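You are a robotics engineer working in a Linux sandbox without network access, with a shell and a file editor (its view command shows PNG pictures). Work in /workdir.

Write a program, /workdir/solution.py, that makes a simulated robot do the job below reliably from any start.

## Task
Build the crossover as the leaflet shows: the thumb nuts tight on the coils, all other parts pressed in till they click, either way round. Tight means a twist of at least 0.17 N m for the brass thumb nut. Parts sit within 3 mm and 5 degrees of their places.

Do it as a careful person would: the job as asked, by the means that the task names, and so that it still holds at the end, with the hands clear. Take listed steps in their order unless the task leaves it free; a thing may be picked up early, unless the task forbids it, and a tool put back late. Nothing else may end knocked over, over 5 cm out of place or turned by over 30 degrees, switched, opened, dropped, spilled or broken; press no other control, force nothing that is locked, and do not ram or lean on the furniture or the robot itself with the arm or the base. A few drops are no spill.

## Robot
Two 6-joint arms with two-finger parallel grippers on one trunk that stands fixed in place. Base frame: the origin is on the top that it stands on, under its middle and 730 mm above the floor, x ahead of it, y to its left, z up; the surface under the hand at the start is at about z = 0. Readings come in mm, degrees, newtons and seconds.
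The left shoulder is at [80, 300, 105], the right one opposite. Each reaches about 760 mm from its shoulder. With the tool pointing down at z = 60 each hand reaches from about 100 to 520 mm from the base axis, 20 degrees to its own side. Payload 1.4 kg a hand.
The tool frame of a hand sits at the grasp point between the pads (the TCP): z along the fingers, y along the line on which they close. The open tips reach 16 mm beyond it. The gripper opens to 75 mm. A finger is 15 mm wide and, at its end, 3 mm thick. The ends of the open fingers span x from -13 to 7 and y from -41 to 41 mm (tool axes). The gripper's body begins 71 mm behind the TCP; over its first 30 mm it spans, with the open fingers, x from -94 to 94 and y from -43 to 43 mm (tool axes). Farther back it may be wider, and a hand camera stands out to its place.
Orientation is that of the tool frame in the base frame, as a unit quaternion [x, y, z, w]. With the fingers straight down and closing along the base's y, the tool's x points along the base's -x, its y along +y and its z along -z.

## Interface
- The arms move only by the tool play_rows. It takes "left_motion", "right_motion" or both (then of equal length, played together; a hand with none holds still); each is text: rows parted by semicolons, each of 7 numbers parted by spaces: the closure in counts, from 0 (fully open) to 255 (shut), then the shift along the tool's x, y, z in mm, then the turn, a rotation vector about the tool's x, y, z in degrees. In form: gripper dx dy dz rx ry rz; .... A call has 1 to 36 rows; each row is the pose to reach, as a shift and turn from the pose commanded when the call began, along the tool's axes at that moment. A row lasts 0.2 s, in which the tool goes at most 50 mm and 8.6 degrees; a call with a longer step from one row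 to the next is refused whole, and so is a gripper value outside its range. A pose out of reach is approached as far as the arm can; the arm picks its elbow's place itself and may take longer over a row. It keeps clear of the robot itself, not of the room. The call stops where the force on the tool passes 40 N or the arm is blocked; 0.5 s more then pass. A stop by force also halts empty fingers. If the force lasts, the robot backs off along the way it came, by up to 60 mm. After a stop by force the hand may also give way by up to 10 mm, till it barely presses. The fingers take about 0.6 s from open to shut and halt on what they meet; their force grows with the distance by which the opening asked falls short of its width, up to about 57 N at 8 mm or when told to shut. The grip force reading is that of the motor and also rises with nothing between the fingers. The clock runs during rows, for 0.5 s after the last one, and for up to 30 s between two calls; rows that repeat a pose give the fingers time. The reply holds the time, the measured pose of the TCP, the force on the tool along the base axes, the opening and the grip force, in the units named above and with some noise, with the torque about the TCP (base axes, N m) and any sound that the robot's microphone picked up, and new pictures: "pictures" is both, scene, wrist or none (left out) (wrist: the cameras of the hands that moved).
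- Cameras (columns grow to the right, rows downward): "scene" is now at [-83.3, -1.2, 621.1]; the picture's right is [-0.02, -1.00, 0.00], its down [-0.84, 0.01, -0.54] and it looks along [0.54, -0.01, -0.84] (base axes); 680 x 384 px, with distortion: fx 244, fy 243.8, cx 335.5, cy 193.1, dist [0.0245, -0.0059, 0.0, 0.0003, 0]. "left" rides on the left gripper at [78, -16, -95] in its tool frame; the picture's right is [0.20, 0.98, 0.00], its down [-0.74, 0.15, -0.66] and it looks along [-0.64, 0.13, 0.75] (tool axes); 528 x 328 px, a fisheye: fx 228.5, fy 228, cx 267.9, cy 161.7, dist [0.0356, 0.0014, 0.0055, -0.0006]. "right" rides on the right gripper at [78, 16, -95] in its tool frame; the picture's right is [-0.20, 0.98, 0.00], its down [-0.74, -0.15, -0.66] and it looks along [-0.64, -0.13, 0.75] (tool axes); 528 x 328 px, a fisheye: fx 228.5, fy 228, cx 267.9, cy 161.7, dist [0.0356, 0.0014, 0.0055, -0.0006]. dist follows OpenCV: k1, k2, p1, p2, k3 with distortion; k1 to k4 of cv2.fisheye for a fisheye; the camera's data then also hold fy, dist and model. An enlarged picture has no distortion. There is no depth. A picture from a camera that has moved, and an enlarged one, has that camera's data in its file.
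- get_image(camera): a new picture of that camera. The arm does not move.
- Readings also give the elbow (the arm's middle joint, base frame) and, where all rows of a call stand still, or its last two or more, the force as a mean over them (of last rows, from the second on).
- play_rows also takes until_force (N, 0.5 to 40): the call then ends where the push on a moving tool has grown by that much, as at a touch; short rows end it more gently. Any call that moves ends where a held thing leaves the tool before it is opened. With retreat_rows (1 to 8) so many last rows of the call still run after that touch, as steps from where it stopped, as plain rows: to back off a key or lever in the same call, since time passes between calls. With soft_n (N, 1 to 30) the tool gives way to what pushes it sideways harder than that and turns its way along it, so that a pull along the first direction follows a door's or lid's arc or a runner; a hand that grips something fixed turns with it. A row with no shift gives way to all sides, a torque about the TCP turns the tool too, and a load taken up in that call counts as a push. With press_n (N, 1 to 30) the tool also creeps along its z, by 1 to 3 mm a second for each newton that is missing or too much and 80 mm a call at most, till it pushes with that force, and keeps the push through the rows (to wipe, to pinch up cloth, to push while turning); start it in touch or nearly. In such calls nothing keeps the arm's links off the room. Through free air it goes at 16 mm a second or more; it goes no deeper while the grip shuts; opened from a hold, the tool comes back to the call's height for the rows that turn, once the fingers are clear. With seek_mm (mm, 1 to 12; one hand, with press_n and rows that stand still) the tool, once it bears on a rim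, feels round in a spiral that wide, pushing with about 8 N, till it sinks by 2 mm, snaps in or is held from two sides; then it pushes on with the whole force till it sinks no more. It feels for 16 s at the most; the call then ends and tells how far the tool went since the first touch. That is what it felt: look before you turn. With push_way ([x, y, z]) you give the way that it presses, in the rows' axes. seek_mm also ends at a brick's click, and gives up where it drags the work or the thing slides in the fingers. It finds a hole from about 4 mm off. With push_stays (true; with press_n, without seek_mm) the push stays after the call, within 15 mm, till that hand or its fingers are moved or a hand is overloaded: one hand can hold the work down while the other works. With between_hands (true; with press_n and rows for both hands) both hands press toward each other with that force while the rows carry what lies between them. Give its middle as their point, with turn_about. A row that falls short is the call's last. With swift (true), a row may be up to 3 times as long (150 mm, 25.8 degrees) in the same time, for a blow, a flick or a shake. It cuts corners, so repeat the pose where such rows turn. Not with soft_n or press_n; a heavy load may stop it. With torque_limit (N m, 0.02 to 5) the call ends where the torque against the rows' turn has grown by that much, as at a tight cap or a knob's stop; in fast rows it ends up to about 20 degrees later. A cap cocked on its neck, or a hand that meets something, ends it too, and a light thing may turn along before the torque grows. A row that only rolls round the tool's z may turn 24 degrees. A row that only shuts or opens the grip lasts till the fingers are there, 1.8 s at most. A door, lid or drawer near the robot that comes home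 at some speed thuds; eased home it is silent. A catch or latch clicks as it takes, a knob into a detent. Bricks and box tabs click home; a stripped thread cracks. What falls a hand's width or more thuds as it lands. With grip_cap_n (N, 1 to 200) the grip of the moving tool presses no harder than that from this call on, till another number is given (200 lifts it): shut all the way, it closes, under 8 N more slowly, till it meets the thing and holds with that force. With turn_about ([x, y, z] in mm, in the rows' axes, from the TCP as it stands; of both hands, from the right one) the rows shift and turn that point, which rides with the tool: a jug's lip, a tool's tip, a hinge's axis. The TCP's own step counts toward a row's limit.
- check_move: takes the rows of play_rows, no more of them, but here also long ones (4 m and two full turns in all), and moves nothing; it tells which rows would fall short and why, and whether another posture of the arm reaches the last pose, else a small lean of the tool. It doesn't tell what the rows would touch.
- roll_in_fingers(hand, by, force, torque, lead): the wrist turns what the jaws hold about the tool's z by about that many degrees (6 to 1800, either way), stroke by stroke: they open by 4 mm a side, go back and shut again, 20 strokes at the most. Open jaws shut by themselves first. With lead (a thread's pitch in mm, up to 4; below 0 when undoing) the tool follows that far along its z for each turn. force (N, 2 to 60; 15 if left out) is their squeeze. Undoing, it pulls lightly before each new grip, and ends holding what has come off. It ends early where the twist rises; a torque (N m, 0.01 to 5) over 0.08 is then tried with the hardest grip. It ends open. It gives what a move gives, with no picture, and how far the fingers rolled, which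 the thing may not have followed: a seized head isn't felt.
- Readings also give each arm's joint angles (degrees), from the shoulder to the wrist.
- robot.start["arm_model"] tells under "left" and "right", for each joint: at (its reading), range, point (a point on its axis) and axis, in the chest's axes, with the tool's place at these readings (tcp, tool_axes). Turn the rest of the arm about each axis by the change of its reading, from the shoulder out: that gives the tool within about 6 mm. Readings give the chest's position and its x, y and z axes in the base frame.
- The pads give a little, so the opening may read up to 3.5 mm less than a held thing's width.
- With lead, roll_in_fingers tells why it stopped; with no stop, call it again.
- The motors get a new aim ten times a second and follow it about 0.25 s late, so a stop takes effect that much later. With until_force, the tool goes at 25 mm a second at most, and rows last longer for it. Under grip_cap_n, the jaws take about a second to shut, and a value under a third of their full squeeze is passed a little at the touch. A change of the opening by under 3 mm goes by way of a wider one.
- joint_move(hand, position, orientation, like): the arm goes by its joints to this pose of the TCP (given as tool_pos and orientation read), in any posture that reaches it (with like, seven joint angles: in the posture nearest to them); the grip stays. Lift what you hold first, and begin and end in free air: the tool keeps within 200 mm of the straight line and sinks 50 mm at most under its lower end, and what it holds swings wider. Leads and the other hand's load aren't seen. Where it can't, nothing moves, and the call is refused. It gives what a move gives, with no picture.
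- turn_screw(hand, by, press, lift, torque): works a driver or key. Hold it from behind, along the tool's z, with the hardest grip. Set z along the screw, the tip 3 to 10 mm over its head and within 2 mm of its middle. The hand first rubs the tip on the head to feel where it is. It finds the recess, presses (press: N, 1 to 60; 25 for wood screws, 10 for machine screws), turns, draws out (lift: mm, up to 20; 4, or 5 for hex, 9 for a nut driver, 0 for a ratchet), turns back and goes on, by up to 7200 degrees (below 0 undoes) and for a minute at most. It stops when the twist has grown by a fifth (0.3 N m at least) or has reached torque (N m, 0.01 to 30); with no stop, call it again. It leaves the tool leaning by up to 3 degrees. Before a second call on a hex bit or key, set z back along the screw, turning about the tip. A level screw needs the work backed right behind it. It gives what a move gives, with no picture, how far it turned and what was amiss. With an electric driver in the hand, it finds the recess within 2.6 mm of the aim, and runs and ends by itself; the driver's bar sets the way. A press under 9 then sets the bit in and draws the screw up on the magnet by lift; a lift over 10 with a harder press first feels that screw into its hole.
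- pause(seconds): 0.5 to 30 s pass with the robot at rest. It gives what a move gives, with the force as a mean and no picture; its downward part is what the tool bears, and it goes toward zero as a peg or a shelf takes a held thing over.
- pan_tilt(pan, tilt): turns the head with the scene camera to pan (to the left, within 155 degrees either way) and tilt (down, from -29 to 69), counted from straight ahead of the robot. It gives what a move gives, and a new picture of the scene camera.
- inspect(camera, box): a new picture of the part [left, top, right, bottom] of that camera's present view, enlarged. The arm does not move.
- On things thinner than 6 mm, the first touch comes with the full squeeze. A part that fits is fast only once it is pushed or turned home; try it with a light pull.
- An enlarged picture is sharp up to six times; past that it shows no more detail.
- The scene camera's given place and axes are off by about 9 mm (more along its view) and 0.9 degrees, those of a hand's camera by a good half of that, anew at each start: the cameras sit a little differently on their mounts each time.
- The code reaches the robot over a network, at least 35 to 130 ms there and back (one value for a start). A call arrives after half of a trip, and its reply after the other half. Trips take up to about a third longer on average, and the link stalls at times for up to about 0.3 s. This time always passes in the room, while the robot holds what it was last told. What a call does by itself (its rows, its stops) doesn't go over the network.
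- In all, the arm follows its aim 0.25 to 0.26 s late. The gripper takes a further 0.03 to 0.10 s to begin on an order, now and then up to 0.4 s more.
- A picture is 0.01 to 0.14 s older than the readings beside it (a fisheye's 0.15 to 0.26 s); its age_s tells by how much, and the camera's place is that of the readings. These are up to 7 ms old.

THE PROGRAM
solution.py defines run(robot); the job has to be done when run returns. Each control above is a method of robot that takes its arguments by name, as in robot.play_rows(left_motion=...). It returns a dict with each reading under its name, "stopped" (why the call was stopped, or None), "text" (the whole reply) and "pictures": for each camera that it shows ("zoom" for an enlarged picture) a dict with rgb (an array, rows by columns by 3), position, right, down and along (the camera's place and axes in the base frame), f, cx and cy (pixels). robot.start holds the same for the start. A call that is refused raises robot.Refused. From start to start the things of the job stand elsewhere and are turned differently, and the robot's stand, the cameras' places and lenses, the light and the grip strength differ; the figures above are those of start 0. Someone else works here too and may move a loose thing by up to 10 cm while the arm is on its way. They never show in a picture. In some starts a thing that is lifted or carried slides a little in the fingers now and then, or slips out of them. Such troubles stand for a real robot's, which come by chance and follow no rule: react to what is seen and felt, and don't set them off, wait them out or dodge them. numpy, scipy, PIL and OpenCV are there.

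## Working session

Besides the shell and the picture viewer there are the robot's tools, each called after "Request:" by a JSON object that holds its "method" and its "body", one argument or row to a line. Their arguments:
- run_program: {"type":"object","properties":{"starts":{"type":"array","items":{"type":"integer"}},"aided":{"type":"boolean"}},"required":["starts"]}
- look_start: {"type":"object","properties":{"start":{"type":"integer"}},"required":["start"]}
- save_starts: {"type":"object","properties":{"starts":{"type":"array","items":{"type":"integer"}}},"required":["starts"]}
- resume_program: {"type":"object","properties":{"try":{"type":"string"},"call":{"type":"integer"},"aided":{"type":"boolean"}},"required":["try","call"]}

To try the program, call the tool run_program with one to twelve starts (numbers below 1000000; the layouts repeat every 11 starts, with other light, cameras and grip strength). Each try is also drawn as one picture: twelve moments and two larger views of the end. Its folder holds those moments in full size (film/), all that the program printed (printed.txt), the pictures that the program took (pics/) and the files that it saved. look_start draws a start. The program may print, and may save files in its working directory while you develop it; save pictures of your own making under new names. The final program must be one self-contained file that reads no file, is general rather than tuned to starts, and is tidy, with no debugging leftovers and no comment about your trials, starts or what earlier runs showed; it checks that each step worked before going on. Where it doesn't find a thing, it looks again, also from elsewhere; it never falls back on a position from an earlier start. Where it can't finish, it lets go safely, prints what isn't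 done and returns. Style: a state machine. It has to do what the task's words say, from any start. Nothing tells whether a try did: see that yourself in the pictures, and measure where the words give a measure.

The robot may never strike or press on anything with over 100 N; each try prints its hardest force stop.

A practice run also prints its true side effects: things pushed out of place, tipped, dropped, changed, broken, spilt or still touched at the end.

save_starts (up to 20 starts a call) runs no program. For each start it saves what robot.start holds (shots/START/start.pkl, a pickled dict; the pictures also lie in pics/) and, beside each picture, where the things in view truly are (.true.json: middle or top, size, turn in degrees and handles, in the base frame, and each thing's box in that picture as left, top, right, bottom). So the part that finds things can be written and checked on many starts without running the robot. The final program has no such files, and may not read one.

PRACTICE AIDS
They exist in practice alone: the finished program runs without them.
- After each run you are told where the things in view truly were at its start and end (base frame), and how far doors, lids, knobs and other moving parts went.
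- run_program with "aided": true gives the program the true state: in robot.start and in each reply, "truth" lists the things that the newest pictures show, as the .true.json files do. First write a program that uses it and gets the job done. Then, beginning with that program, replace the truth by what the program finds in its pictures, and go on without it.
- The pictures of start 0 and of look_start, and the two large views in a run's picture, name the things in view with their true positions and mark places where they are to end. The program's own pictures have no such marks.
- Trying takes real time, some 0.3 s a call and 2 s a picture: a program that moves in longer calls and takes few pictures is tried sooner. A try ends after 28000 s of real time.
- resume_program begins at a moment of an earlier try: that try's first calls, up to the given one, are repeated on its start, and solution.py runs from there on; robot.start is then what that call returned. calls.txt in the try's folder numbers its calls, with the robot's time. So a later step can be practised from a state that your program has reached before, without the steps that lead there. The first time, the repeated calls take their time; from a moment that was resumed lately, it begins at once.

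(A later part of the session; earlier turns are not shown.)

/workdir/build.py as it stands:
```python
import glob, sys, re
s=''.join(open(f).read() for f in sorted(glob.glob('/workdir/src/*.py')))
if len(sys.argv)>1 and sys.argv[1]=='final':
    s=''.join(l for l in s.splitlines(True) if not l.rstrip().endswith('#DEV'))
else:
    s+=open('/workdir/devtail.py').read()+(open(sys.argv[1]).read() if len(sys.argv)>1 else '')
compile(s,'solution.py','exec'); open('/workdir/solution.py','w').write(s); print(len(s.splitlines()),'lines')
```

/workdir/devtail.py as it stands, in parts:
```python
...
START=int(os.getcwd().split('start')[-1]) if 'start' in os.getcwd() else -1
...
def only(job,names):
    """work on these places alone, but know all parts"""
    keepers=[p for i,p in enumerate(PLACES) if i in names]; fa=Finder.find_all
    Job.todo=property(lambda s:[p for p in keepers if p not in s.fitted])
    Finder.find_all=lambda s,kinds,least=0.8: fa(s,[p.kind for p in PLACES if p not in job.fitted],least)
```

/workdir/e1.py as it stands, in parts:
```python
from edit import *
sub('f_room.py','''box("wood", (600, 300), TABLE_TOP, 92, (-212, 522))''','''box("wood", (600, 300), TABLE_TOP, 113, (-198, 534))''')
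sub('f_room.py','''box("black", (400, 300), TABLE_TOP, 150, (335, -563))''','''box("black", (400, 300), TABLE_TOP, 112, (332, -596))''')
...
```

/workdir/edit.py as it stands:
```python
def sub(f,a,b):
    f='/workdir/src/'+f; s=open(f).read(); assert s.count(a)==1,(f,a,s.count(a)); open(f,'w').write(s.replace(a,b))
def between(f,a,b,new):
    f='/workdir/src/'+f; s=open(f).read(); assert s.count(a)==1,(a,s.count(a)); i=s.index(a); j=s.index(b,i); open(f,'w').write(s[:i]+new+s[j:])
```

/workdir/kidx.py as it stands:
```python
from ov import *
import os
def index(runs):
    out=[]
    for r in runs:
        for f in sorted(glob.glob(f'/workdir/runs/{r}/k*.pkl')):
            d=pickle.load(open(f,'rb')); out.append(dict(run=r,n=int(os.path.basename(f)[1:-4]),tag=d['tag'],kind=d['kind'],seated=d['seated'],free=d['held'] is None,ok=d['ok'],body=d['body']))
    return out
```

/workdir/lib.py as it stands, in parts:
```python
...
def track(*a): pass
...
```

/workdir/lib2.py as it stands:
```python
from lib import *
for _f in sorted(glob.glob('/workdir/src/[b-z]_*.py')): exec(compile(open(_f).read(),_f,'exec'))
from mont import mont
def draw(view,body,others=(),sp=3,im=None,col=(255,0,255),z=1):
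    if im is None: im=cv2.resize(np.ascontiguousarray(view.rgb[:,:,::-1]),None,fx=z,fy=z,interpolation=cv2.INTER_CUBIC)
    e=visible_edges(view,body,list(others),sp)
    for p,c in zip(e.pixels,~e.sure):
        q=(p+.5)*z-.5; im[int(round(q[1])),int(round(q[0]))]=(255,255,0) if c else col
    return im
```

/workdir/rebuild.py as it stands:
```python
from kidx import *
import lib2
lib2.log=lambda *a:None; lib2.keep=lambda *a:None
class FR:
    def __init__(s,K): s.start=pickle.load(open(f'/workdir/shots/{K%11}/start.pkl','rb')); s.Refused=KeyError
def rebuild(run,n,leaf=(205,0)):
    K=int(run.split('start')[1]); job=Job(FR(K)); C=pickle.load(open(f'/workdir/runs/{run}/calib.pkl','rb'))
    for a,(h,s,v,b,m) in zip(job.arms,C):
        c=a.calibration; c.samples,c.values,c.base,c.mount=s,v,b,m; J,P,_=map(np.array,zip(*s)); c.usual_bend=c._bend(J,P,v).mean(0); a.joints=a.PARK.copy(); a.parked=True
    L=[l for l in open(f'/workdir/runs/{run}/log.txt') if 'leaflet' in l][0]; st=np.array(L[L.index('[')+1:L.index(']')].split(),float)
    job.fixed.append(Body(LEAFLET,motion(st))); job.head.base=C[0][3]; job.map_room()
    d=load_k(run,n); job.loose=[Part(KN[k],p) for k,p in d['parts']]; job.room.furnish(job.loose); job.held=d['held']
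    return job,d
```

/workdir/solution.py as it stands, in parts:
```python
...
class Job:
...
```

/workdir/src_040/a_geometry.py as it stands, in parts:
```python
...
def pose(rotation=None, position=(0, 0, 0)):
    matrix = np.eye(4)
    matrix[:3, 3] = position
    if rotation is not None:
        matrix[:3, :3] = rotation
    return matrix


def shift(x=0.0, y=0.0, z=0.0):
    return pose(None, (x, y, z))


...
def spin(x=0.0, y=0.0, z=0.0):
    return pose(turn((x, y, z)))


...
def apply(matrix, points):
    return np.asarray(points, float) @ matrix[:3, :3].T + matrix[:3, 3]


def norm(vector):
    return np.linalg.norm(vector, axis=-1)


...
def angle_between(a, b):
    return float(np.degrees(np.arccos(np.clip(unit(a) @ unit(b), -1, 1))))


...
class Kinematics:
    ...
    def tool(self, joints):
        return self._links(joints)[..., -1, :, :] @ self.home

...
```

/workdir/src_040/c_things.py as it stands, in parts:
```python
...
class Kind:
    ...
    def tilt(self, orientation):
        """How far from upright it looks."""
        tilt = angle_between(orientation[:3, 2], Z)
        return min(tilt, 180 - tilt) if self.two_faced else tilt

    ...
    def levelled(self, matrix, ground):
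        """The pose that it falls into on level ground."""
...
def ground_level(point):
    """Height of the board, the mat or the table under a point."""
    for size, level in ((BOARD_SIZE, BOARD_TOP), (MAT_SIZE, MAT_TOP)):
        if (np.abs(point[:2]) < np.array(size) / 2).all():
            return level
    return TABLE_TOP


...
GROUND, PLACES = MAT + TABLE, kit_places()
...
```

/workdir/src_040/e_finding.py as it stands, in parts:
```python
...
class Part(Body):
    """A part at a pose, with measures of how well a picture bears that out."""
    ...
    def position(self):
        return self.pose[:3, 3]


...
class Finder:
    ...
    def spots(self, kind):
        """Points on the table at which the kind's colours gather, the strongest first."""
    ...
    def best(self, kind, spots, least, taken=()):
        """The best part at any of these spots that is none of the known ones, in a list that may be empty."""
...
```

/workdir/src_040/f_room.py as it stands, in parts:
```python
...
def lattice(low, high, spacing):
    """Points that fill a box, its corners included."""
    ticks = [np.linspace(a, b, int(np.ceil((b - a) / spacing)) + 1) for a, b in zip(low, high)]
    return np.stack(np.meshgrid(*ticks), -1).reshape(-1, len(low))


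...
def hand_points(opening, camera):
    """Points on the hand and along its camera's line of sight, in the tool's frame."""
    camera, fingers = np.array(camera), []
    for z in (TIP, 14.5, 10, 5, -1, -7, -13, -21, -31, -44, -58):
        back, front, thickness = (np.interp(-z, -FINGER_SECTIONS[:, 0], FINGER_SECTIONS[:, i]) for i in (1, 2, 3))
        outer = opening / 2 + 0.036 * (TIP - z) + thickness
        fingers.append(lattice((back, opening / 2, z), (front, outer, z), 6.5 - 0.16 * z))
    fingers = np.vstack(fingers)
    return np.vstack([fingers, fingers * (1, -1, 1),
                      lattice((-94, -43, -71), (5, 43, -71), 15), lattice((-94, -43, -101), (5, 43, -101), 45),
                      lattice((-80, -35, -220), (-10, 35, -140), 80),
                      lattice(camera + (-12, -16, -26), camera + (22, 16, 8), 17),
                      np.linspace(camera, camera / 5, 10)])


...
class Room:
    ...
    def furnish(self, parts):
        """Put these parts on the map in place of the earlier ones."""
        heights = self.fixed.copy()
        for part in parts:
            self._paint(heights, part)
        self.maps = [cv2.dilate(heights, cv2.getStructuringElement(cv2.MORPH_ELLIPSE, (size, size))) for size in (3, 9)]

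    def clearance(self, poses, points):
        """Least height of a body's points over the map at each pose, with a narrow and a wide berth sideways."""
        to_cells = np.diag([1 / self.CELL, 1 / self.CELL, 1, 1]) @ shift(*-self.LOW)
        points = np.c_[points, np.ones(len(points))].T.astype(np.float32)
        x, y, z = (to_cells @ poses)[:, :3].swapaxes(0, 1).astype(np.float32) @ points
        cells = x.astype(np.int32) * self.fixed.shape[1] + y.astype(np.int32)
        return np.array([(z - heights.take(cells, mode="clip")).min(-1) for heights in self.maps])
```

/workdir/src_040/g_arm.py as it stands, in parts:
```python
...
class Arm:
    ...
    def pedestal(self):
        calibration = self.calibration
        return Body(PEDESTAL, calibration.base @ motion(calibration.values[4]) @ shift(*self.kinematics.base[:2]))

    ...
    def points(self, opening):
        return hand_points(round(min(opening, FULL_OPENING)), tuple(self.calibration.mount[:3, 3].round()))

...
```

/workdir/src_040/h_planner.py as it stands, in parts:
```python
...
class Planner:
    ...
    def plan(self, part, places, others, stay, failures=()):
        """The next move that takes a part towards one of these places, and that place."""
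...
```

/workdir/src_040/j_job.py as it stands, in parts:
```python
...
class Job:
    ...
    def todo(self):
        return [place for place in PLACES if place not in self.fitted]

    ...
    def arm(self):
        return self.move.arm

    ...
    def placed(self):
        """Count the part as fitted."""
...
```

View /workdir/v/m.png

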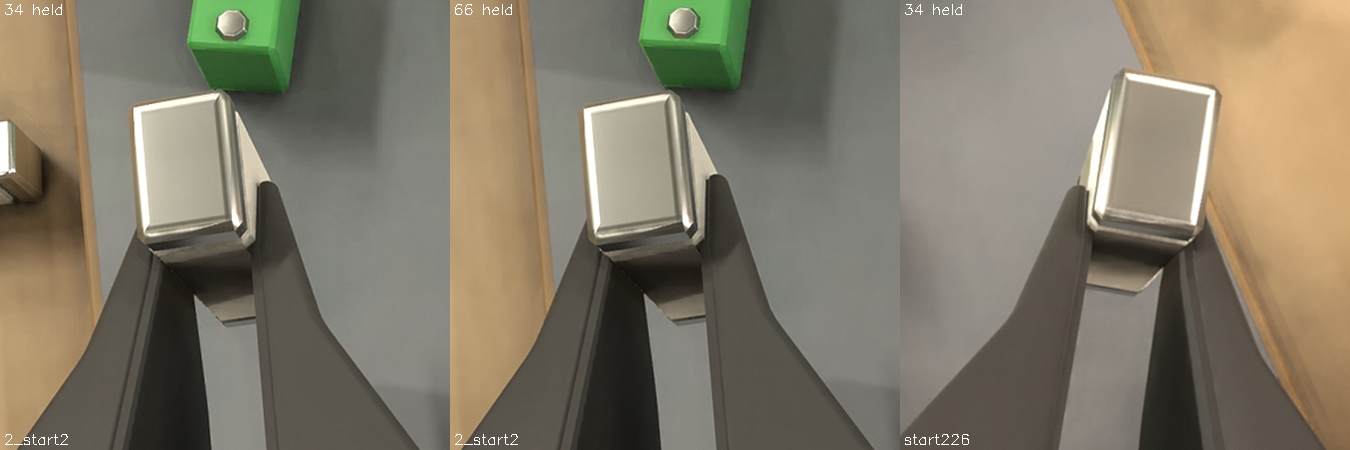

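```bash
cd /workdir && export OMP_NUM_THREADS=1; cat > tcon.py <<'EOF'
from rebuild import *
run=sys.argv[1]; job,d=rebuild(run,int(sys.argv[2])); T=pickle.load(open(f'runs/{run}/track.pkl','rb'))
for t in T:
    if int(sys.argv[3])<=t['call']<=int(sys.argv[4]):
        a=[a for a in job.arms if a.hand==t['hand']][0]; B=a.calibration.base[:3,:3]
        F=B@np.array(t['force']); M=B@np.array(t['moment'])*1000; tool=t['tool']
        pts=a.points(t['w']); P=apply(tool,pts); cl=np.array([job.room.clearance(tool[None],p[None])[0,0] for p in pts]); i=cl.argmin()
        print(t['call'],'F',F.round(1),'M',M.round(),'up in tool',tool[2,:3].round(2),'least clearance',cl[i].round(1),pts[i],P[i].round())
        if norm(F)>6:
            r0=np.cross(F,M)/(F@F)
            for z in (-22,-11,0,20,40):
                lam=(z-tool[2,3]-r0[2])/F[2]; p=tool[:3,3]+r0+lam*F; print('     z',z,'W',p.round(),'tool',apply(inverse(tool),p).round())
print([(p.kind.name,p.position.round().tolist()) for p in job.loose]); print([a.pedestal.pose[:3,3].round() for a in job.arms])
EOF
python tcon.py 042_start2 34 131 136; python tcon.py 042_start226 34 127 127
```

```text
131 F [-2.4 -2.9  8.8] M [-1041.   -56.  -260.] up in tool [ 0.79 -0.   -0.61] least clearance 11.5 [-94.  43. -71.] [ -84. -337.    0.]
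     z -22 W [-107. -323.  -22.] tool [-103.   20.  -46.]
     z -11 W [-110. -326.  -11.] tool [-97.  17. -56.]
     z 0 W [-113. -330.    0.] tool [-90.  14. -65.]
     z 20 W [-119. -337.   20.] tool [-78.   9. -83.]
     z 40 W [-124. -343.   40.] tool [ -66.    3. -100.]
132 F [-4.1 -1.3 11.8] M [-1452.  -151.  -520.] up in tool [ 0.8  -0.   -0.61] least clearance 11.1 [-94.  43. -71.] [ -84. -337.   -0.]
     z -22 W [ -95. -340.  -22.] tool [-114.   32.  -60.]
     z -11 W [ -99. -341.  -11.] tool [-106.   28.  -68.]
     z 0 W [-103. -343.    0.] tool [-98.  24. -76.]
     z 20 W [-110. -345.   20.] tool [-83.  17. -90.]
     z 40 W [-117. -347.   40.] tool [ -69.   10. -103.]
133 F [-4.8 -4.2 14.9] M [-1813.  -206.  -610.] up in tool [ 0.8  -0.01 -0.6 ] least clearance 10.3 [-94.  43. -71.] [ -85. -336.   -1.]
     z -22 W [ -96. -329.  -22.] tool [-107.   31.  -52.]
     z -11 W [-100. -332.  -11.] tool [-100.   28.  -61.]
     z 0 W [-103. -335.    0.] tool [-93.  24. -70.]
     z 20 W [-110. -341.   20.] tool [-80.  18. -87.]
     z 40 W [-116. -347.   40.] tool [ -68.   11. -103.]
134 F [-6.6 -6.8 17.9] M [-2233.  -201.  -680.] up in tool [ 0.8  -0.01 -0.6 ] least clearance 10.5 [-94.  43. -71.] [ -85. -337.   -1.]
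     z -22 W [ -99. -324.  -22.] tool [-104.   29.  -48.]
     z -11 W [-103. -328.  -11.] tool [-97.  24. -58.]
     z 0 W [-107. -332.    0.] tool [-91.  20. -68.]
     z 20 W [-115. -340.   20.] tool [-80.  13. -86.]
     z 40 W [-122. -347.   40.] tool [ -68.    5. -104.]
135 F [-5.6 -6.3 18.1] M [-2213.  -201.  -670.] up in tool [ 0.8  -0.02 -0.6 ] least clearance 10.0 [-94.  43. -71.] [ -85. -336.   -1.]
     z -22 W [-100. -325.  -22.] tool [-104.   28.  -49.]
     z -11 W [-104. -329.  -11.] tool [-98.  24. -59.]
     z 0 W [-107. -333.    0.] tool [-91.  21. -69.]
     z 20 W [-113. -340.   20.] tool [-80.  14. -86.]
     z 40 W [-119. -347.   40.] tool [ -68.    8. -104.]
136 F [ -9.5 -11.7  30.8] M [-3866.  -439. -1310.] up in tool [ 0.8  -0.02 -0.59] least clearance 7.5 [-94.  43. -71.] [ -85. -336.   -4.]
     z -22 W [ -97. -328.  -22.] tool [-104.   32.  -53.]
     z -11 W [-100. -332.  -11.] tool [-98.  28. -63.]
     z 0 W [-104. -336.    0.] tool [-92.  25. -73.]
     z 20 W [-110. -344.   20.] tool [-80.  18. -91.]
     z 40 W [-116. -352.   40.] tool [ -69.   11. -109.]
[('yellow capacitor', [130.0, -180.0, 11.0]), ('blue capacitor', [-26.0, -268.0, 9.0]), ('small coil', [-105.0, 221.0, -0.0]), ('red capacitor', [77.0, -191.0, 6.0]), ('black capacitor', [-68.0, -407.0, -7.0]), ('thumb nut', [58.0, 241.0, -2.0]), ('thumb nut', [62.0, 190.0, -2.0]), ('terminal block', [-125.0, -147.0, -1.0]), ('terminal block', [-195.0, 8.0, -12.0]), ('resistor', [-199.0, -168.0, -14.0]), ('fuse', [115.0, -54.0, -0.0]), ('large coil', [194.0, 276.0, -2.0]), ('medium coil', [-180.0, 241.0, -2.0])]
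[array([-297.,  234.,  -25.]), array([-286., -367.,  -24.])]
127 F [ 0.9 -0.3 -0.3] M [ 30. -20. -30.] up in tool [ 0.79  0.01 -0.61] least clearance 10.9 [-94. -43. -71.] [-25. 189.  -0.]
[('large coil', [-163.0, 176.0, 4.0]), ('medium coil', [95.0, 330.0, 2.0]), ('yellow capacitor', [87.0, -320.0, 11.0]), ('blue capacitor', [213.0, -329.0, -2.0]), ('small coil', [130.0, 133.0, -0.0]), ('red capacitor', [2.0, -253.0, 6.0]), ('black capacitor', [-89.0, -313.0, 4.0]), ('thumb nut', [-202.0, 22.0, -13.0]), ('thumb nut', [-43.0, 320.0, -2.0]), ('thumb nut', [-115.0, 10.0, -2.0]), ('terminal block', [-61.0, -399.0, -14.0]), ('terminal block', [-217.0, -284.0, -12.0]), ('fuse', [-160.0, -305.0, -0.0]), ('resistor', [190.0, -238.0, -14.0])]
[array([-304.,  234.,  -23.]), array([-298., -366.,  -23.])]
```

```bash
cd /workdir && export OMP_NUM_THREADS=1; awk '/does not get down/{n++} {a[NR]=$0} /does not get down/{for(i=NR-17;i<=NR;i++)print a[i]; print "----"}' runs/042_start227/log.txt | cut -c1-170; cat tflip.py; cat tplan.py | head -30
```

```text
  travel left share 0 spare 19.2
     mv left err [1.   0.47 0.47] dq [ 0.1   0.21 -0.23  0.13  0.54  0.27] F [1.7, -1.9, 1.3] w 40.5  #85
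  size cue thumb nut [ 0.03 -0.28 -0.42]
  seen 0.85 0.91 [ 0.02 -2.38 -0.56] tilt 67.8
  plan thumb nut [-126.   98.    0.    0. -100. -149.] left 25 40.0 [-126.  109.   10.  -36.   35.   85.] cost 5.7 True [ 40. -60.  32.   0.   0.   0.]
[look] t=531 real=1057 call=318
  travel left share 0.08 spare 0.6
     mv left err [-0.01  0.33  0.67] dq [-0.11 -0.29 -0.02  0.15  0.04 -0.03] F [-0.4, 0.8, 0.6] w 40.5  #86
  size cue thumb nut [0.07 0.16 1.24]
  seen 0.84 0.95 [-0.55 -0.09  1.07] tilt 67.6
  plan thumb nut [-127.   98.    2.    1. -100. -149.] left 25 40.0 [-127.  109.   11.  -36.   35.   85.] cost 5.9 True [ 40. -60.  32.   0.   0.   0.]
[grasp] t=541 real=1070 call=320
     mv left err [-1.41 -0.81  0.  ] dq [ 0.21 -0.41  0.31 -0.02 -0.03  0.36] F [0.9, -0.1, 1.2] w 40.5
     mv left err [0.34 0.14 0.12] dq [-0.02  0.22 -0.18  0.18  0.02  0.  ] F [-0.9, -0.8, -0.2] w 40.5
     mv left err [0.27 0.36 8.58] dq [-0.36 -1.5  -1.02  2.88 -0.42 -0.57] F [-4.8, 1.8, 13.9] w 40.2
     mv left err [-0.11 -0.21  7.99] dq [-0.12 -1.29 -1.04  2.82 -0.36 -0.4 ] F [-4.7, 4.1, 20.3] w 40.2
  down [ 0.01 -0.29  8.19]
TROUBLE the hand does not get down to the thumb nut
----
     mv left err [ 1.36  0.32 -0.63] dq [-0.07  0.21  0.11 -0.22 -0.02 -0.19] F [0.9, -0.8, -0.5] w 40.3
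  overview 0.85 [  8.47   5.57 -16.78   0.37  -0.72  -0.39]
  found 10 of 1 [('yellow capacitor', [120.0, -131.0, 11.0]), ('blue capacitor', [37.0, -329.0, 9.0]), ('red capacitor', [194.0, -335.0, -5.0]), ('black capacitor', [-199
[calibrate] t=557 real=1101 call=334
[choose] t=557 real=1101 call=334
  plan thumb nut [-126.   96.    1.    0. -100. -149.] left 25 40.0 [-126.  107.   10.  -36.   35.   85.] cost 7.8 True [ 40. -60.  32.   0.   0.   0.]
[look] t=557 real=1104 call=334
  travel left share 0 spare 16.0
     mv left err [-1.37  1.   -2.2 ] dq [-0.3   0.11  0.36 -0.03  0.29 -0.22] F [-0.4, -1.4, 1.3] w 40.3  #88
  size cue thumb nut [0.08 0.16 1.24]
  seen 0.85 0.95 [-1.29  1.68  0.77] tilt 67.6
  plan thumb nut [-127.   97.    1.    1. -100. -149.] left 25 40.0 [-127.  109.   11.  -36.   35.   85.] cost 8.0 True [ 40. -60.  32.   0.   0.   0.]
[grasp] t=570 real=1120 call=336
     mv left err [ 0.68  0.19 -0.3 ] dq [-0.02  0.14 -0.05 -0.2   0.02 -0.06] F [0.3, -0.6, -0.1] w 40.3
     mv left err [-0.53 -0.67  7.73] dq [ 0.23 -2.12 -0.72  2.47 -0.01  0.29] F [-4.7, 3.2, 16.5] w 40.1
     mv left err [-0.44 -0.32  8.32] dq [-0.42 -1.03 -0.86  2.76 -0.9  -0.68] F [-5.8, 2.9, 20.5] w 39.9
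  down [-0.14 -0.35  8.58]
TROUBLE the hand does not get down to the thumb nut
----
from rebuild import *
job,d=rebuild('033_start39',int(sys.argv[1]))
k=KN['resistor']; print([(p.kind.name,p.position.round()) for p in job.loose])
for at in CLIPS:
    others=[p for p in job.loose if norm(p.position[:2]-at)>10]
    part=Part(k,shift(*at,8.5)@spin(x=180)); job.room.furnish(others); places=[p for p in PLACES if p.kind is k and p.at==at]
    for i in range(5):
        m,place=job.planner.plan(part,places,others,0.3)
        print(m.arm.hand,m.width,'take tilt',round(angle_between(m.tool[:3,2],-Z)),'cost',round(m.cost,1),m.final,m.target[:3,3].round(),'off level',round(angle_between(k.levelled(m.target,0)[2,:3],m.target[2,:3]),1),'z',m.target[2,:3].round(1))
        if m.final: break
        part.pose=k.levelled(m.target,MAT_TOP)
from pal import *
class R: pass
robot=R(); robot.start=pickle.load(open('runs/020_start15/log.pkl','rb'))[0][2]
arms=[Arm(robot,h) for h in HANDS]
for a in arms: a.calibration.base=shift(-357,-65,-23); a.parked=True; a.joints=a.PARK
rng=np.random.default_rng(int(os.environ.get('SEED',0)))
if 'SEED' in os.environ:
    for a in arms: a.calibration.values[0]=rng.normal(0,2,6)
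for K in [int(a) for a in sys.argv[1:]] or list(M):
    d=M[K]; t0=time.time(); room=Room([Body(BOARD,np.eye(4)),Body(GROUND,np.eye(4)),Body(LEAFLET,d['leaflet']),Body(FURNITURE,np.eye(4)),Body(MAST,arms[0].calibration.base),*(a.pedestal for a in arms)]); print('== layout',K-11,'room',round(time.time()-t0,1))
    loose=[Part(next(k for k in KINDS if k.name==n),P) for n,P in d['parts']]; placed=[]; todo=list(PLACES); pl=Planner(arms,room); out=[]; t0=time.time()
    while todo:
        kind=todo[0].kind; places=[p for p in todo if p.kind is kind]; best=None
        for part in [p for p in loose if p.kind is kind]:
            others=[p for p in loose+placed if p is not part]; room.furnish(others)
            m,place=pl.plan(part,places,others,0.3)
            if m and (best is None or m.cost<best[0].cost): best=(m,place,part)
        if best is None: out.append(f'FAIL {kind.name} '+str([p.position for p in loose if p.kind is kind])); todo.pop(0); continue
        m,place,part=best
        if m.cost>4.5 or not m.final: out.append(f"{kind.name} {part.position.round()} t{kind.tilt(part.pose):.0f} {m.arm.hand} w{m.width}+{m.opening-m.width} tilt{angle_between(m.tool[:3,2],-Z):.0f} cost {m.cost:.1f} -> {'goal' if m.final else ''} {m.target[:2,3].round()} t{kind.tilt(m.target):.0f}")
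        if m.final and place.fixing=='thread' and K==11: room.furnish([p for p in loose+placed if p is not part]); a,T=pl.stroke(place,42); print(place.at,a.hand,len(T),angle_between(T[0][:3,2],-Z),a.calibration.joints(T[[0,len(T)//2,-1]]).round())
        if m.final: loose.remove(part); todo.remove(place); placed.append(Part(kind,place.pose))
        else:
            T=m.target; ax=np.abs(T[2,:3]).argmax(); T=pose(align(T[:3,ax]*np.sign(T[2,ax]),Z)@T[:3,:3],T[:3,3]); T[2,3]=MAT_TOP+kind.below(T); part.pose=T
            if len(out)>30: break
    print('\n'.join('   '+o for o in out)); print('   time',round(time.time()-t0,1))
```

```bash
cd /workdir && export OMP_NUM_THREADS=1; cat > tcon2.py <<'EOF'
from rebuild import *
rows=[]
for f in sorted(glob.glob('runs/0[34]*/track.pkl')):
    run=f.split('/')[1]
    if run[:3] in('030','031','041'): continue
    for t in pickle.load(open(f,'rb')):
        if 'tool' not in t: break
        tool=t['tool']; up=tool[2,:3]
        if up[0]<0.5 or up[2]>-0.4 or t['call']<40: continue
        P=apply(tool,[(-94,y,-71) for y in (-43,0,43)]); c=min(p[2]-ground_level(p) for p in P)
        if c>22: continue
        F=np.array(t['force']); M=np.array(t['moment'])*1000; pt=None
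        if norm(F)>6 and norm(M)>600:
            r0=np.cross(F,M)/(F@F); z=max(ground_level(p) for p in P); lam=(z-tool[2,3]-r0[2])/F[2]; pt=(r0+lam*F)@tool[:3,:3]
        rows.append((c,run,t['call'],t['hand'][0],up.round(2),t['w'],round(norm(F)),round(norm(M)),pt if pt is None else pt.round()))
for r in sorted(rows,key=lambda r:r[0])[:70]: print('%.1f'%r[0],*r[1:])
EOF
python tcon2.py
```

```text
7.3 042_start2 216 r [ 0.81 -0.05 -0.58] 25.6 32 3552 [-92.  35. -56.]
7.5 042_start2 60 r [ 0.8  -0.06 -0.59] 25.7 26 2996 [-94.  33. -57.]
7.5 042_start2 136 r [ 0.8  -0.02 -0.59] 10.8 34 4106 [-98.  30. -63.]
8.1 038_start219 596 l [ 0.82 -0.04 -0.58] 42.7 30 3325 [-89.  46. -51.]
8.3 042_start2 215 r [ 0.8  -0.01 -0.6 ] 10.5 30 3231 [-93.  17. -56.]
8.3 038_start219 595 l [ 0.81 -0.01 -0.58] 27.6 29 3079 [-89.  31. -50.]
8.5 042_start2 59 r [ 0.8  -0.02 -0.6 ] 10.6 26 2972 [-95.  27. -58.]
9.2 042_start1 197 r [ 0.82 -0.03 -0.58] 26.0 24 2531 [-92.  32. -52.]
9.4 042_start2 137 r [ 0.81 -0.08 -0.58] 15.6 6 714 [-103.   32.  -66.]
9.4 042_start226 136 l [ 0.8  -0.03 -0.6 ] 26.2 17 1921 [-96.  36. -57.]
9.5 038_start216 320 l [ 0.61 -0.01 -0.79] 40.1 4 396 None
9.5 042_start1 275 r [ 0.8  -0.04 -0.59] 25.9 25 2721 [-92.  30. -52.]
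9.6 042_start1 196 r [ 0.81 -0.   -0.58] 10.9 22 2397 [-94.  13. -55.]
9.6 038_start216 321 l [ 0.61 -0.01 -0.79] 39.7 4 529 None
10.0 042_start2 135 r [ 0.8  -0.02 -0.6 ] 10.8 20 2321 [-98.  26. -59.]
10.1 033_start39 590 l [ 0.72  0.06 -0.7 ] 49.7 28 3588 [-101.  -46.  -64.]
10.2 038_start219 594 l [ 0.81 -0.   -0.59] 27.6 20 2003 [-89.  27. -46.]
10.2 042_start1 195 r [ 0.8  -0.01 -0.59] 10.9 15 1577 [-95.  22. -55.]
10.2 042_start1 274 r [ 0.8  0.  -0.6] 11.1 22 2381 [-93.   5. -52.]
10.3 042_start1 135 r [ 0.8   0.04 -0.59] 26.7 15 1672 [-95. -30. -55.]
10.3 042_start226 133 l [ 0.79 -0.   -0.61] 10.7 8 1047 [-106.   13.  -69.]
10.3 042_start2 133 r [ 0.8  -0.01 -0.6 ] 10.7 16 1924 [-100.   29.  -61.]
10.4 042_start226 132 l [ 0.79 -0.   -0.61] 10.7 7 999 [-119.    7.  -86.]
10.4 036_start208 510 r [ 0.72 -0.05 -0.7 ] 49.5 27 3136 [-93.  51. -56.]
10.4 042_start226 135 l [ 0.8  -0.   -0.61] 10.7 16 1939 [-101.   12.  -63.]
10.5 042_start2 134 r [ 0.8  -0.01 -0.6 ] 10.8 20 2343 [-97.  26. -57.]
10.5 042_start1 57 r [ 0.8   0.01 -0.6 ] 11.3 14 1484 [-95. -12. -54.]
10.5 042_start1 194 r [ 0.8  0.  -0.6] 10.9 12 1385 [-98.   3. -58.]
10.5 036_start208 509 r [ 0.72 -0.02 -0.7 ] 34.8 23 2894 [-102.   49.  -64.]
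10.5 042_start1 58 r [ 0.81  0.04 -0.59] 26.6 14 1552 [-95. -35. -55.]
10.5 038_start219 593 l [ 0.81 -0.   -0.59] 27.6 18 1788 [-88.  33. -45.]
10.6 042_start226 134 l [ 0.79  0.   -0.61] 10.7 11 1208 [-96.  11. -57.]
10.6 042_start1 134 r [ 0.8   0.01 -0.6 ] 10.8 15 1647 [-94. -32. -53.]
10.7 042_start2 56 r [ 0.8  -0.01 -0.6 ] 10.6 14 1530 [-97.  25. -57.]
10.7 042_start2 57 r [ 0.8  -0.01 -0.6 ] 10.6 13 1383 [-93.  27. -52.]
10.7 042_start226 130 l [ 0.79 -0.   -0.61] 10.7 7 869 [-104.    8.  -66.]
10.7 042_start2 212 r [ 0.8  -0.   -0.61] 10.5 13 1599 [-103.   28.  -65.]
10.7 042_start226 131 l [ 0.79 -0.   -0.61] 10.7 7 739 [-99.   9. -59.]
10.8 042_start2 214 r [ 0.8 -0.  -0.6] 10.5 17 1881 [-98.  16. -58.]
10.8 033_start39 589 l [ 0.71  0.01 -0.7 ] 35.1 22 2714 [-104.  -23.  -65.]
10.8 042_start2 58 r [ 0.8  -0.01 -0.61] 10.6 16 1847 [-96.  30. -55.]
10.8 042_start1 193 r [ 0.8  0.  -0.6] 10.9 12 1104 [-86.   6. -42.]
10.8 042_start1 273 r [ 0.8  0.  -0.6] 11.1 15 1739 [-102.    6.  -63.]
10.9 042_start226 127 l [ 0.79  0.01 -0.61] 10.7 1 47 None
10.9 042_start2 213 r [ 0.8 -0.  -0.6] 10.5 14 1689 [-99.  14. -60.]
11.0 042_start2 55 r [ 0.8  -0.01 -0.61] 10.6 9 1155 [-106.   24.  -68.]
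11.0 042_start1 271 r [ 0.8 -0.  -0.6] 11.1 11 1248 [-100.   11.  -61.]
11.0 042_start1 192 r [ 0.8 -0.  -0.6] 10.9 9 899 [-97.  22. -57.]
11.0 042_start1 272 r [ 0.8 -0.  -0.6] 11.1 13 1569 [-100.   10.  -60.]
11.1 042_start2 211 r [ 0.8  -0.   -0.61] 10.9 12 1327 [-94.  16. -53.]
11.1 037_start215 446 l [ 0.8  -0.01 -0.6 ] 26.2 7 896 [-105.   35.  -67.]
11.1 042_start2 132 r [ 0.8  -0.   -0.61] 10.7 13 1550 [-105.   30.  -68.]
11.2 038_start219 592 l [ 0.79  0.   -0.61] 27.6 12 1267 [-94.  11. -52.]
11.3 042_start2 210 r [ 0.8  -0.   -0.61] 10.9 6 805 None
11.3 038_start216 319 l [ 0.61 -0.01 -0.79] 40.1 2 157 None
11.3 037_start215 445 l [ 0.8  0.  -0.6] 10.6 8 946 [-97.  -6. -56.]
11.3 042_start1 133 r [ 0.8   0.01 -0.61] 10.8 9 1093 [-104.  -14.  -66.]
11.3 042_start227 365 l [ 0.72  0.05 -0.69] 39.6 24 2689 [-94. -34. -54.]
11.4 042_start1 132 r [ 0.8   0.01 -0.61] 10.8 9 863 [-88. -16. -44.]
11.4 037_start215 562 l [ 0.72  0.04 -0.7 ] 49.7 24 3062 [-101.  -45.  -62.]
11.4 035_start200 330 r [ 0.71 -0.01 -0.7 ] 23.7 13 1570 [-103.  -13.  -63.]
11.5 037_start215 444 l [ 0.8  0.  -0.6] 10.6 3 376 None
11.5 042_start2 131 r [ 0.79 -0.   -0.61] 10.7 10 1074 [-97.  19. -55.]
11.6 042_start1 56 r [ 0.79  0.01 -0.61] 11.3 8 971 [-98. -29. -57.]
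11.6 042_start1 191 r [ 0.79  0.   -0.61] 10.9 7 637 [-85. -12. -40.]
11.6 042_start1 130 r [ 0.79  0.01 -0.61] 10.8 7 649 [-91.  -4. -48.]
11.6 042_start2 54 r [ 0.79 -0.   -0.61] 10.7 10 1385 [-111.   18.  -74.]
11.6 038_start219 467 r [ 0.71 -0.   -0.7 ] 34.9 15 1697 [-98.   4. -58.]
11.6 042_start1 270 r [ 0.79  0.   -0.61] 11.1 10 1024 [-95.   1. -53.]
11.6 042_start1 55 r [ 0.79  0.01 -0.61] 11.3 7 832 [-104.  -35.  -64.]
```

```bash
cd /workdir && export OMP_NUM_THREADS=1; python - <<'EOF'
from edit import *
sub('f_room.py','''                      lattice((-94, -43, -71), (5, 43, -71), 15), lattice((-94, -43, -101), (5, 43, -101), 45),
                      lattice((-80, -35, -220), (-10, 35, -140), 80),
''','''                      lattice((-95, -43, -54), (-80, 43, -54), 15), lattice((-94, -43, -71), (5, 43, -71), 15),
                      lattice((-94, -43, -101), (5, 43, -101), 45), lattice((-80, -35, -220), (-10, 35, -140), 80),
''')
EOF
(timeout 550 python tplan.py 11 12 13 14 15 16 > /tmp/a.txt 2>&1 & timeout 550 python tplan.py 17 18 19 20 21 > /tmp/b.txt 2>&1; wait); cat /tmp/a.txt /tmp/b.txt
```

```text
Traceback (most recent call last):
  File "/workdir/tplan.py", line 1, in <module>
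    from pal import *
  File "/workdir/pal.py", line 2, in <module>
    M=pickle.load(open('v/mos.pkl','rb'))
                  ~~~~^^^^^^^^^^^^^^^^^^
FileNotFoundError: [Errno 2] No such file or directory: 'v/mos.pkl'
Traceback (most recent call last):
  File "/workdir/tplan.py", line 1, in <module>
    from pal import *
  File "/workdir/pal.py", line 2, in <module>
    M=pickle.load(open('v/mos.pkl','rb'))
                  ~~~~^^^^^^^^^^^^^^^^^^
FileNotFoundError: [Errno 2] No such file or directory: 'v/mos.pkl'
```

```bash
cd /workdir && export OMP_NUM_THREADS=1; cat kidx.py | head -20; cat > tplan2.py <<'EOF'
from rebuild import *
import time
for run in sys.argv[1:]:
    job,d=rebuild(run,3); room,pl=job.room,job.planner; print('==',run,len(job.loose))
    loose=list(job.loose); placed=[]; todo=list(PLACES); out=[]; t0=time.time(); total=0
    while todo:
        kind=todo[0].kind; places=[p for p in todo if p.kind is kind]; best=None
        for part in [p for p in loose if p.kind is kind]:
            others=[p for p in loose+placed if p is not part]; room.furnish(others)
            m,place=pl.plan(part,places,others,0.3)
            if m and (best is None or m.cost<best[0].cost): best=(m,place,part)
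        if best is None: out.append(f'FAIL {kind.name} '+str([p.position for p in loose if p.kind is kind])); todo.pop(0); continue
        m,place,part=best
        if m.cost>7 or not m.final: out.append(f"{kind.name} {part.position.round()} t{kind.tilt(part.pose):.0f} {m.arm.hand[0]} w{m.width}+{m.opening-m.width} tilt{angle_between(m.tool[:3,2],-Z):.0f} cost {m.cost:.1f} -> {'goal' if m.final else ''} t{kind.tilt(m.target):.0f}")
        if m.final: loose.remove(part); todo.remove(place); placed.append(Part(kind,place.pose))
        else:
            part.pose=kind.levelled(m.target,MAT_TOP)
            if len(out)>30: break
    print('\n'.join('   '+o for o in out),flush=True)
EOF
ls -d runs/03[78]* | xargs -n1 basename | tail -11 > /tmp/rl; (head -6 /tmp/rl | xargs timeout 550 python tplan2.py > /tmp/a.txt 2>&1 & tail -5 /tmp/rl | xargs timeout 550 python tplan2.py > /tmp/b.txt 2>&1; wait); cat /tmp/a.txt /tmp/b.txt
```

```text
from ov import *
import os
def index(runs):
    out=[]
    for r in runs:
        for f in sorted(glob.glob(f'/workdir/runs/{r}/k*.pkl')):
            d=pickle.load(open(f,'rb')); out.append(dict(run=r,n=int(os.path.basename(f)[1:-4]),tag=d['tag'],kind=d['kind'],seated=d['seated'],free=d['held'] is None,ok=d['ok'],body=d['body']))
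    return out
== 037_start213 15
   medium coil [175. 325.  -2.] t20 l w48+15.0 tilt17 cost 9.6 ->  t8
   yellow capacitor [ 197. -344.    0.] t0 r w34+15.0 tilt8 cost 5.6 ->  t0
== 037_start214 15
   yellow capacitor [ -30. -258.   11.] t0 r w34+15.0 tilt0 cost 5.5 ->  t0
== 037_start215 15
   terminal block [-218. -284.  -12.] t0 r w16+15.0 tilt30 cost 8.9 ->  t0
   terminal block [ -61. -400.  -14.] t90 r w36+15.0 tilt7 cost 23.3 ->  t90
   terminal block [-126.  -55.   -3.] t90 l w36+15.0 tilt38 cost 15.9 ->  t15
   yellow capacitor [  87. -320.   11.] t0 r w34+15.0 tilt0 cost 5.5 ->  t0
== 038_start216 15
   thumb nut [209. 257. -13.] t180 l w25+15.0 tilt37 cost 29.0 ->  t105
   thumb nut [-126.  100.    1.] t90 r w25+15.0 tilt38 cost 14.2 ->  t15
   fuse [-190. -253.   -8.] t90 r w10+15.0 tilt15 cost 20.3 ->  t90
   fuse [-126. -130.    3.] t90 r w10+15.0 tilt38 cost 14.7 ->  t15
== 038_start217 15
   large coil [180. 290.   0.] t15 l w58+15.0 tilt15 cost 7.9 ->  t8
   fuse [ 193. -331.  -17.] t90 r w28+15.0 tilt23 cost 26.8 ->  t98
   fuse [-126. -130.   -6.] t90 r w28+15.0 tilt30 cost 16.0 ->  t15
   yellow capacitor [  70. -393.    0.] t0 r w34+15.0 tilt0 cost 5.5 ->  t0
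== 038_start218 15
   terminal block [ 160. -320.   -1.] t0 r w16+15.0 tilt8 cost 6.6 ->  t0
   red capacitor [-193.  -40.  -10.] t90 l w24+15.0 tilt0 cost 17.7 ->  t90
   red capacitor [-126.  -55.    1.] t90 l w24+15.0 tilt30 cost 12.7 ->  t15
   yellow capacitor [ 122. -387.    0.] t0 r w34+15.0 tilt8 cost 5.6 ->  t0
== 038_start219 15
   resistor [-213. -302.  -14.] t0 r w48+15.0 tilt0 cost 7.0 -> goal t0
   terminal block [-139. -399.  -14.] t90 r w20+15.0 tilt0 cost 23.5 ->  t90
   terminal block [-126.  -55.   -3.] t90 r w36+15.0 tilt38 cost 16.0 ->  t15
   blue capacitor [ 185. -281.   -7.] t90 r w29.0+15.0 tilt21 cost 19.4 ->  t90
   blue capacitor [-126.  -55.    4.] t90 l w29.0+15.0 tilt30 cost 12.9 ->  t15
== 038_start220 15
   yellow capacitor [ 121. -163.   11.] t0 r w34+15.0 tilt8 cost 5.8 ->  t0
== 038_start221 15
   medium coil [186. 255.  -3.] t15 l w48+15.0 tilt15 cost 8.0 ->  t7
   yellow capacitor [ -18. -341.   11.] t0 r w34+15.0 tilt0 cost 5.5 ->  t0
== 038_start222 15
   large coil [195. 276.  -2.] t11 l w58+15.0 tilt19 cost 8.2 ->  t8
   yellow capacitor [ 131. -181.   11.] t0 r w34+15.0 tilt7 cost 5.6 ->  t0
== 038_start223 15
```

```bash
cd /workdir && export OMP_NUM_THREADS=1; cat > tflip2.py <<'EOF'
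from rebuild import *
for run in sys.argv[1:]:
  job,d=rebuild(run,3)
  for name in ('resistor','terminal block','fuse','yellow capacitor','black capacitor','thumb nut'):
    k=KN[name]; i0=[p.kind for p in PLACES].index(k)
    others=[p for p in job.loose if [q.kind for q in PLACES].index(p.kind)>i0]+[Part(p.kind,p.pose) for p in PLACES[:i0]]
    s=job.planner.spots(k,others)[0]
    part=Part(k,shift(*s,MAT_TOP+k.size[2]/2)@spin(x=180)); job.room.furnish(others); places=[p for p in PLACES if p.kind is k]; out=[]
    for i in range(7):
        m,place=job.planner.plan(part,places,others,0.3)
        if m is None: out.append('FAIL'); break
        out.append(f"{m.arm.hand[0]} w{m.width} tilt{angle_between(m.tool[:3,2],-Z):.0f} c{m.cost:.0f} off{angle_between(k.levelled(m.target,0)[2,:3],m.target[2,:3]):.0f} t{angle_between(m.target[:3,2],Z):.0f}")
        if m.final: break
        part.pose=k.levelled(m.target,MAT_TOP)
    print(run,name,out,flush=True)
EOF
(timeout 550 python tflip2.py 038_start222 038_start216 > /tmp/a.txt 2>&1 & timeout 550 python tflip2.py 037_start215 038_start219 > /tmp/b.txt 2>&1; wait); cat /tmp/a.txt /tmp/b.txt
```

```text
038_start222 resistor ['r w12 tilt38 c30 off7 t98', 'l w12 tilt38 c15 off15 t15', 'l w12 tilt0 c2 off0 t0']
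038_start222 terminal block ['r w16 tilt38 c28 off15 t105', 'l w16 tilt38 c14 off15 t15', 'l w16 tilt0 c1 off0 t0']
038_start222 fuse ['r w28 tilt38 c33 off15 t105', 'r w28 tilt38 c17 off15 t15', 'r w10 tilt0 c1 off0 t0']
038_start222 yellow capacitor ['r w34 tilt37 c26 off15 t105', 'l w34 tilt30 c13 off15 t15', 'l w34 tilt0 c0 off0 t0']
038_start222 black capacitor ['l w21.0 tilt38 c27 off15 t105', 'l w21.0 tilt30 c13 off15 t15', 'l w21.0 tilt0 c1 off0 t0']
038_start222 thumb nut ['r w25 tilt38 c25 off15 t105', 'r w25 tilt7 c10 off22 t68', 'r w25 tilt8 c10 off22 t68', 'r w25 tilt7 c10 off22 t68', 'r w25 tilt8 c10 off22 t68', 'r w25 tilt7 c10 off22 t68', 'r w25 tilt8 c10 off22 t68']
038_start216 resistor ['r w12 tilt38 c30 off7 t98', 'l w12 tilt38 c15 off15 t15', 'l w12 tilt0 c2 off0 t0']
038_start216 terminal block ['l w16 tilt38 c28 off15 t105', 'l w16 tilt38 c14 off15 t15', 'l w16 tilt0 c1 off0 t0']
038_start216 fuse ['l w28 tilt38 c33 off15 t105', 'r w28 tilt38 c18 off15 t15', 'r w10 tilt8 c1 off0 t0']
038_start216 yellow capacitor ['r w34 tilt37 c26 off15 t105', 'l w34 tilt30 c13 off15 t15', 'l w34 tilt0 c0 off0 t0']
038_start216 black capacitor ['r w21.0 tilt38 c28 off15 t105', 'l w21.0 tilt38 c14 off15 t15', 'l w21.0 tilt0 c1 off0 t0']
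038_start216 thumb nut ['l w25 tilt38 c29 off15 t105', 'r w25 tilt38 c14 off15 t15', 'l w25 tilt0 c0 off0 t0']
037_start215 resistor ['l w12 tilt38 c33 off7 t98', 'l w12 tilt38 c16 off15 t15', 'r w12 tilt0 c2 off0 t0']
037_start215 terminal block ['l w16 tilt38 c30 off15 t105', 'l w16 tilt38 c14 off15 t15', 'l w16 tilt0 c1 off0 t0']
037_start215 fuse ['l w28 tilt38 c33 off15 t105', 'r w28 tilt38 c17 off15 t15', 'r w10 tilt8 c1 off0 t0']
037_start215 yellow capacitor ['r w34 tilt37 c26 off15 t105', 'l w34 tilt30 c13 off15 t15', 'l w34 tilt0 c0 off0 t0']
037_start215 black capacitor ['r w21.0 tilt38 c27 off15 t105', 'l w21.0 tilt38 c14 off15 t15', 'l w21.0 tilt0 c1 off0 t0']
037_start215 thumb nut ['l w25 tilt30 c28 off15 t105', 'l w25 tilt7 c14 off22 t68', 'r w25 tilt38 c14 off15 t15', 'l w25 tilt0 c0 off0 t0']
038_start219 resistor ['r w12 tilt38 c30 off7 t98', 'l w12 tilt38 c15 off15 t15', 'l w12 tilt0 c2 off0 t0']
038_start219 terminal block ['r w16 tilt38 c28 off15 t105', 'l w16 tilt38 c15 off15 t15', 'l w16 tilt0 c1 off0 t0']
038_start219 fuse ['r w28 tilt38 c33 off15 t105', 'r w28 tilt38 c18 off15 t15', 'r w10 tilt8 c1 off0 t0']
038_start219 yellow capacitor ['r w34 tilt37 c26 off15 t105', 'l w34 tilt30 c13 off15 t15', 'l w34 tilt0 c0 off0 t0']
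038_start219 black capacitor ['r w21.0 tilt38 c27 off15 t105', 'r w21.0 tilt30 c13 off15 t15', 'r w21.0 tilt0 c1 off0 t0']
038_start219 thumb nut ['r w25 tilt38 c29 off15 t105', 'l w25 tilt38 c14 off15 t15', 'l w25 tilt0 c0 off0 t0']
```

```bash
cd /workdir && cp solution.py solution_040_final.py && cat > cfg_flip.py <<'EOF'
VERBOSE=True; SEATED=False
def setup(job):
    pick={7:[0,1,2,3,4,5,10],6:[8,9],8:[10],9:[12],10:[8,9,13]}
    if START%11 in pick: only(job,pick[START%11]); return
    only(job,[6,7]); cal=Job.calibrate
    def calibrate(s):
        if not getattr(s,'flipped',0):
            s.flipped=1
            for p in s.loose:
                if p.kind.name=='resistor': p.pose=p.pose@spin(x=180)
        return cal(s)
    Job.calibrate=calibrate
EOF
python build.py cfg_flip.py
```

```text
2511 lines
```

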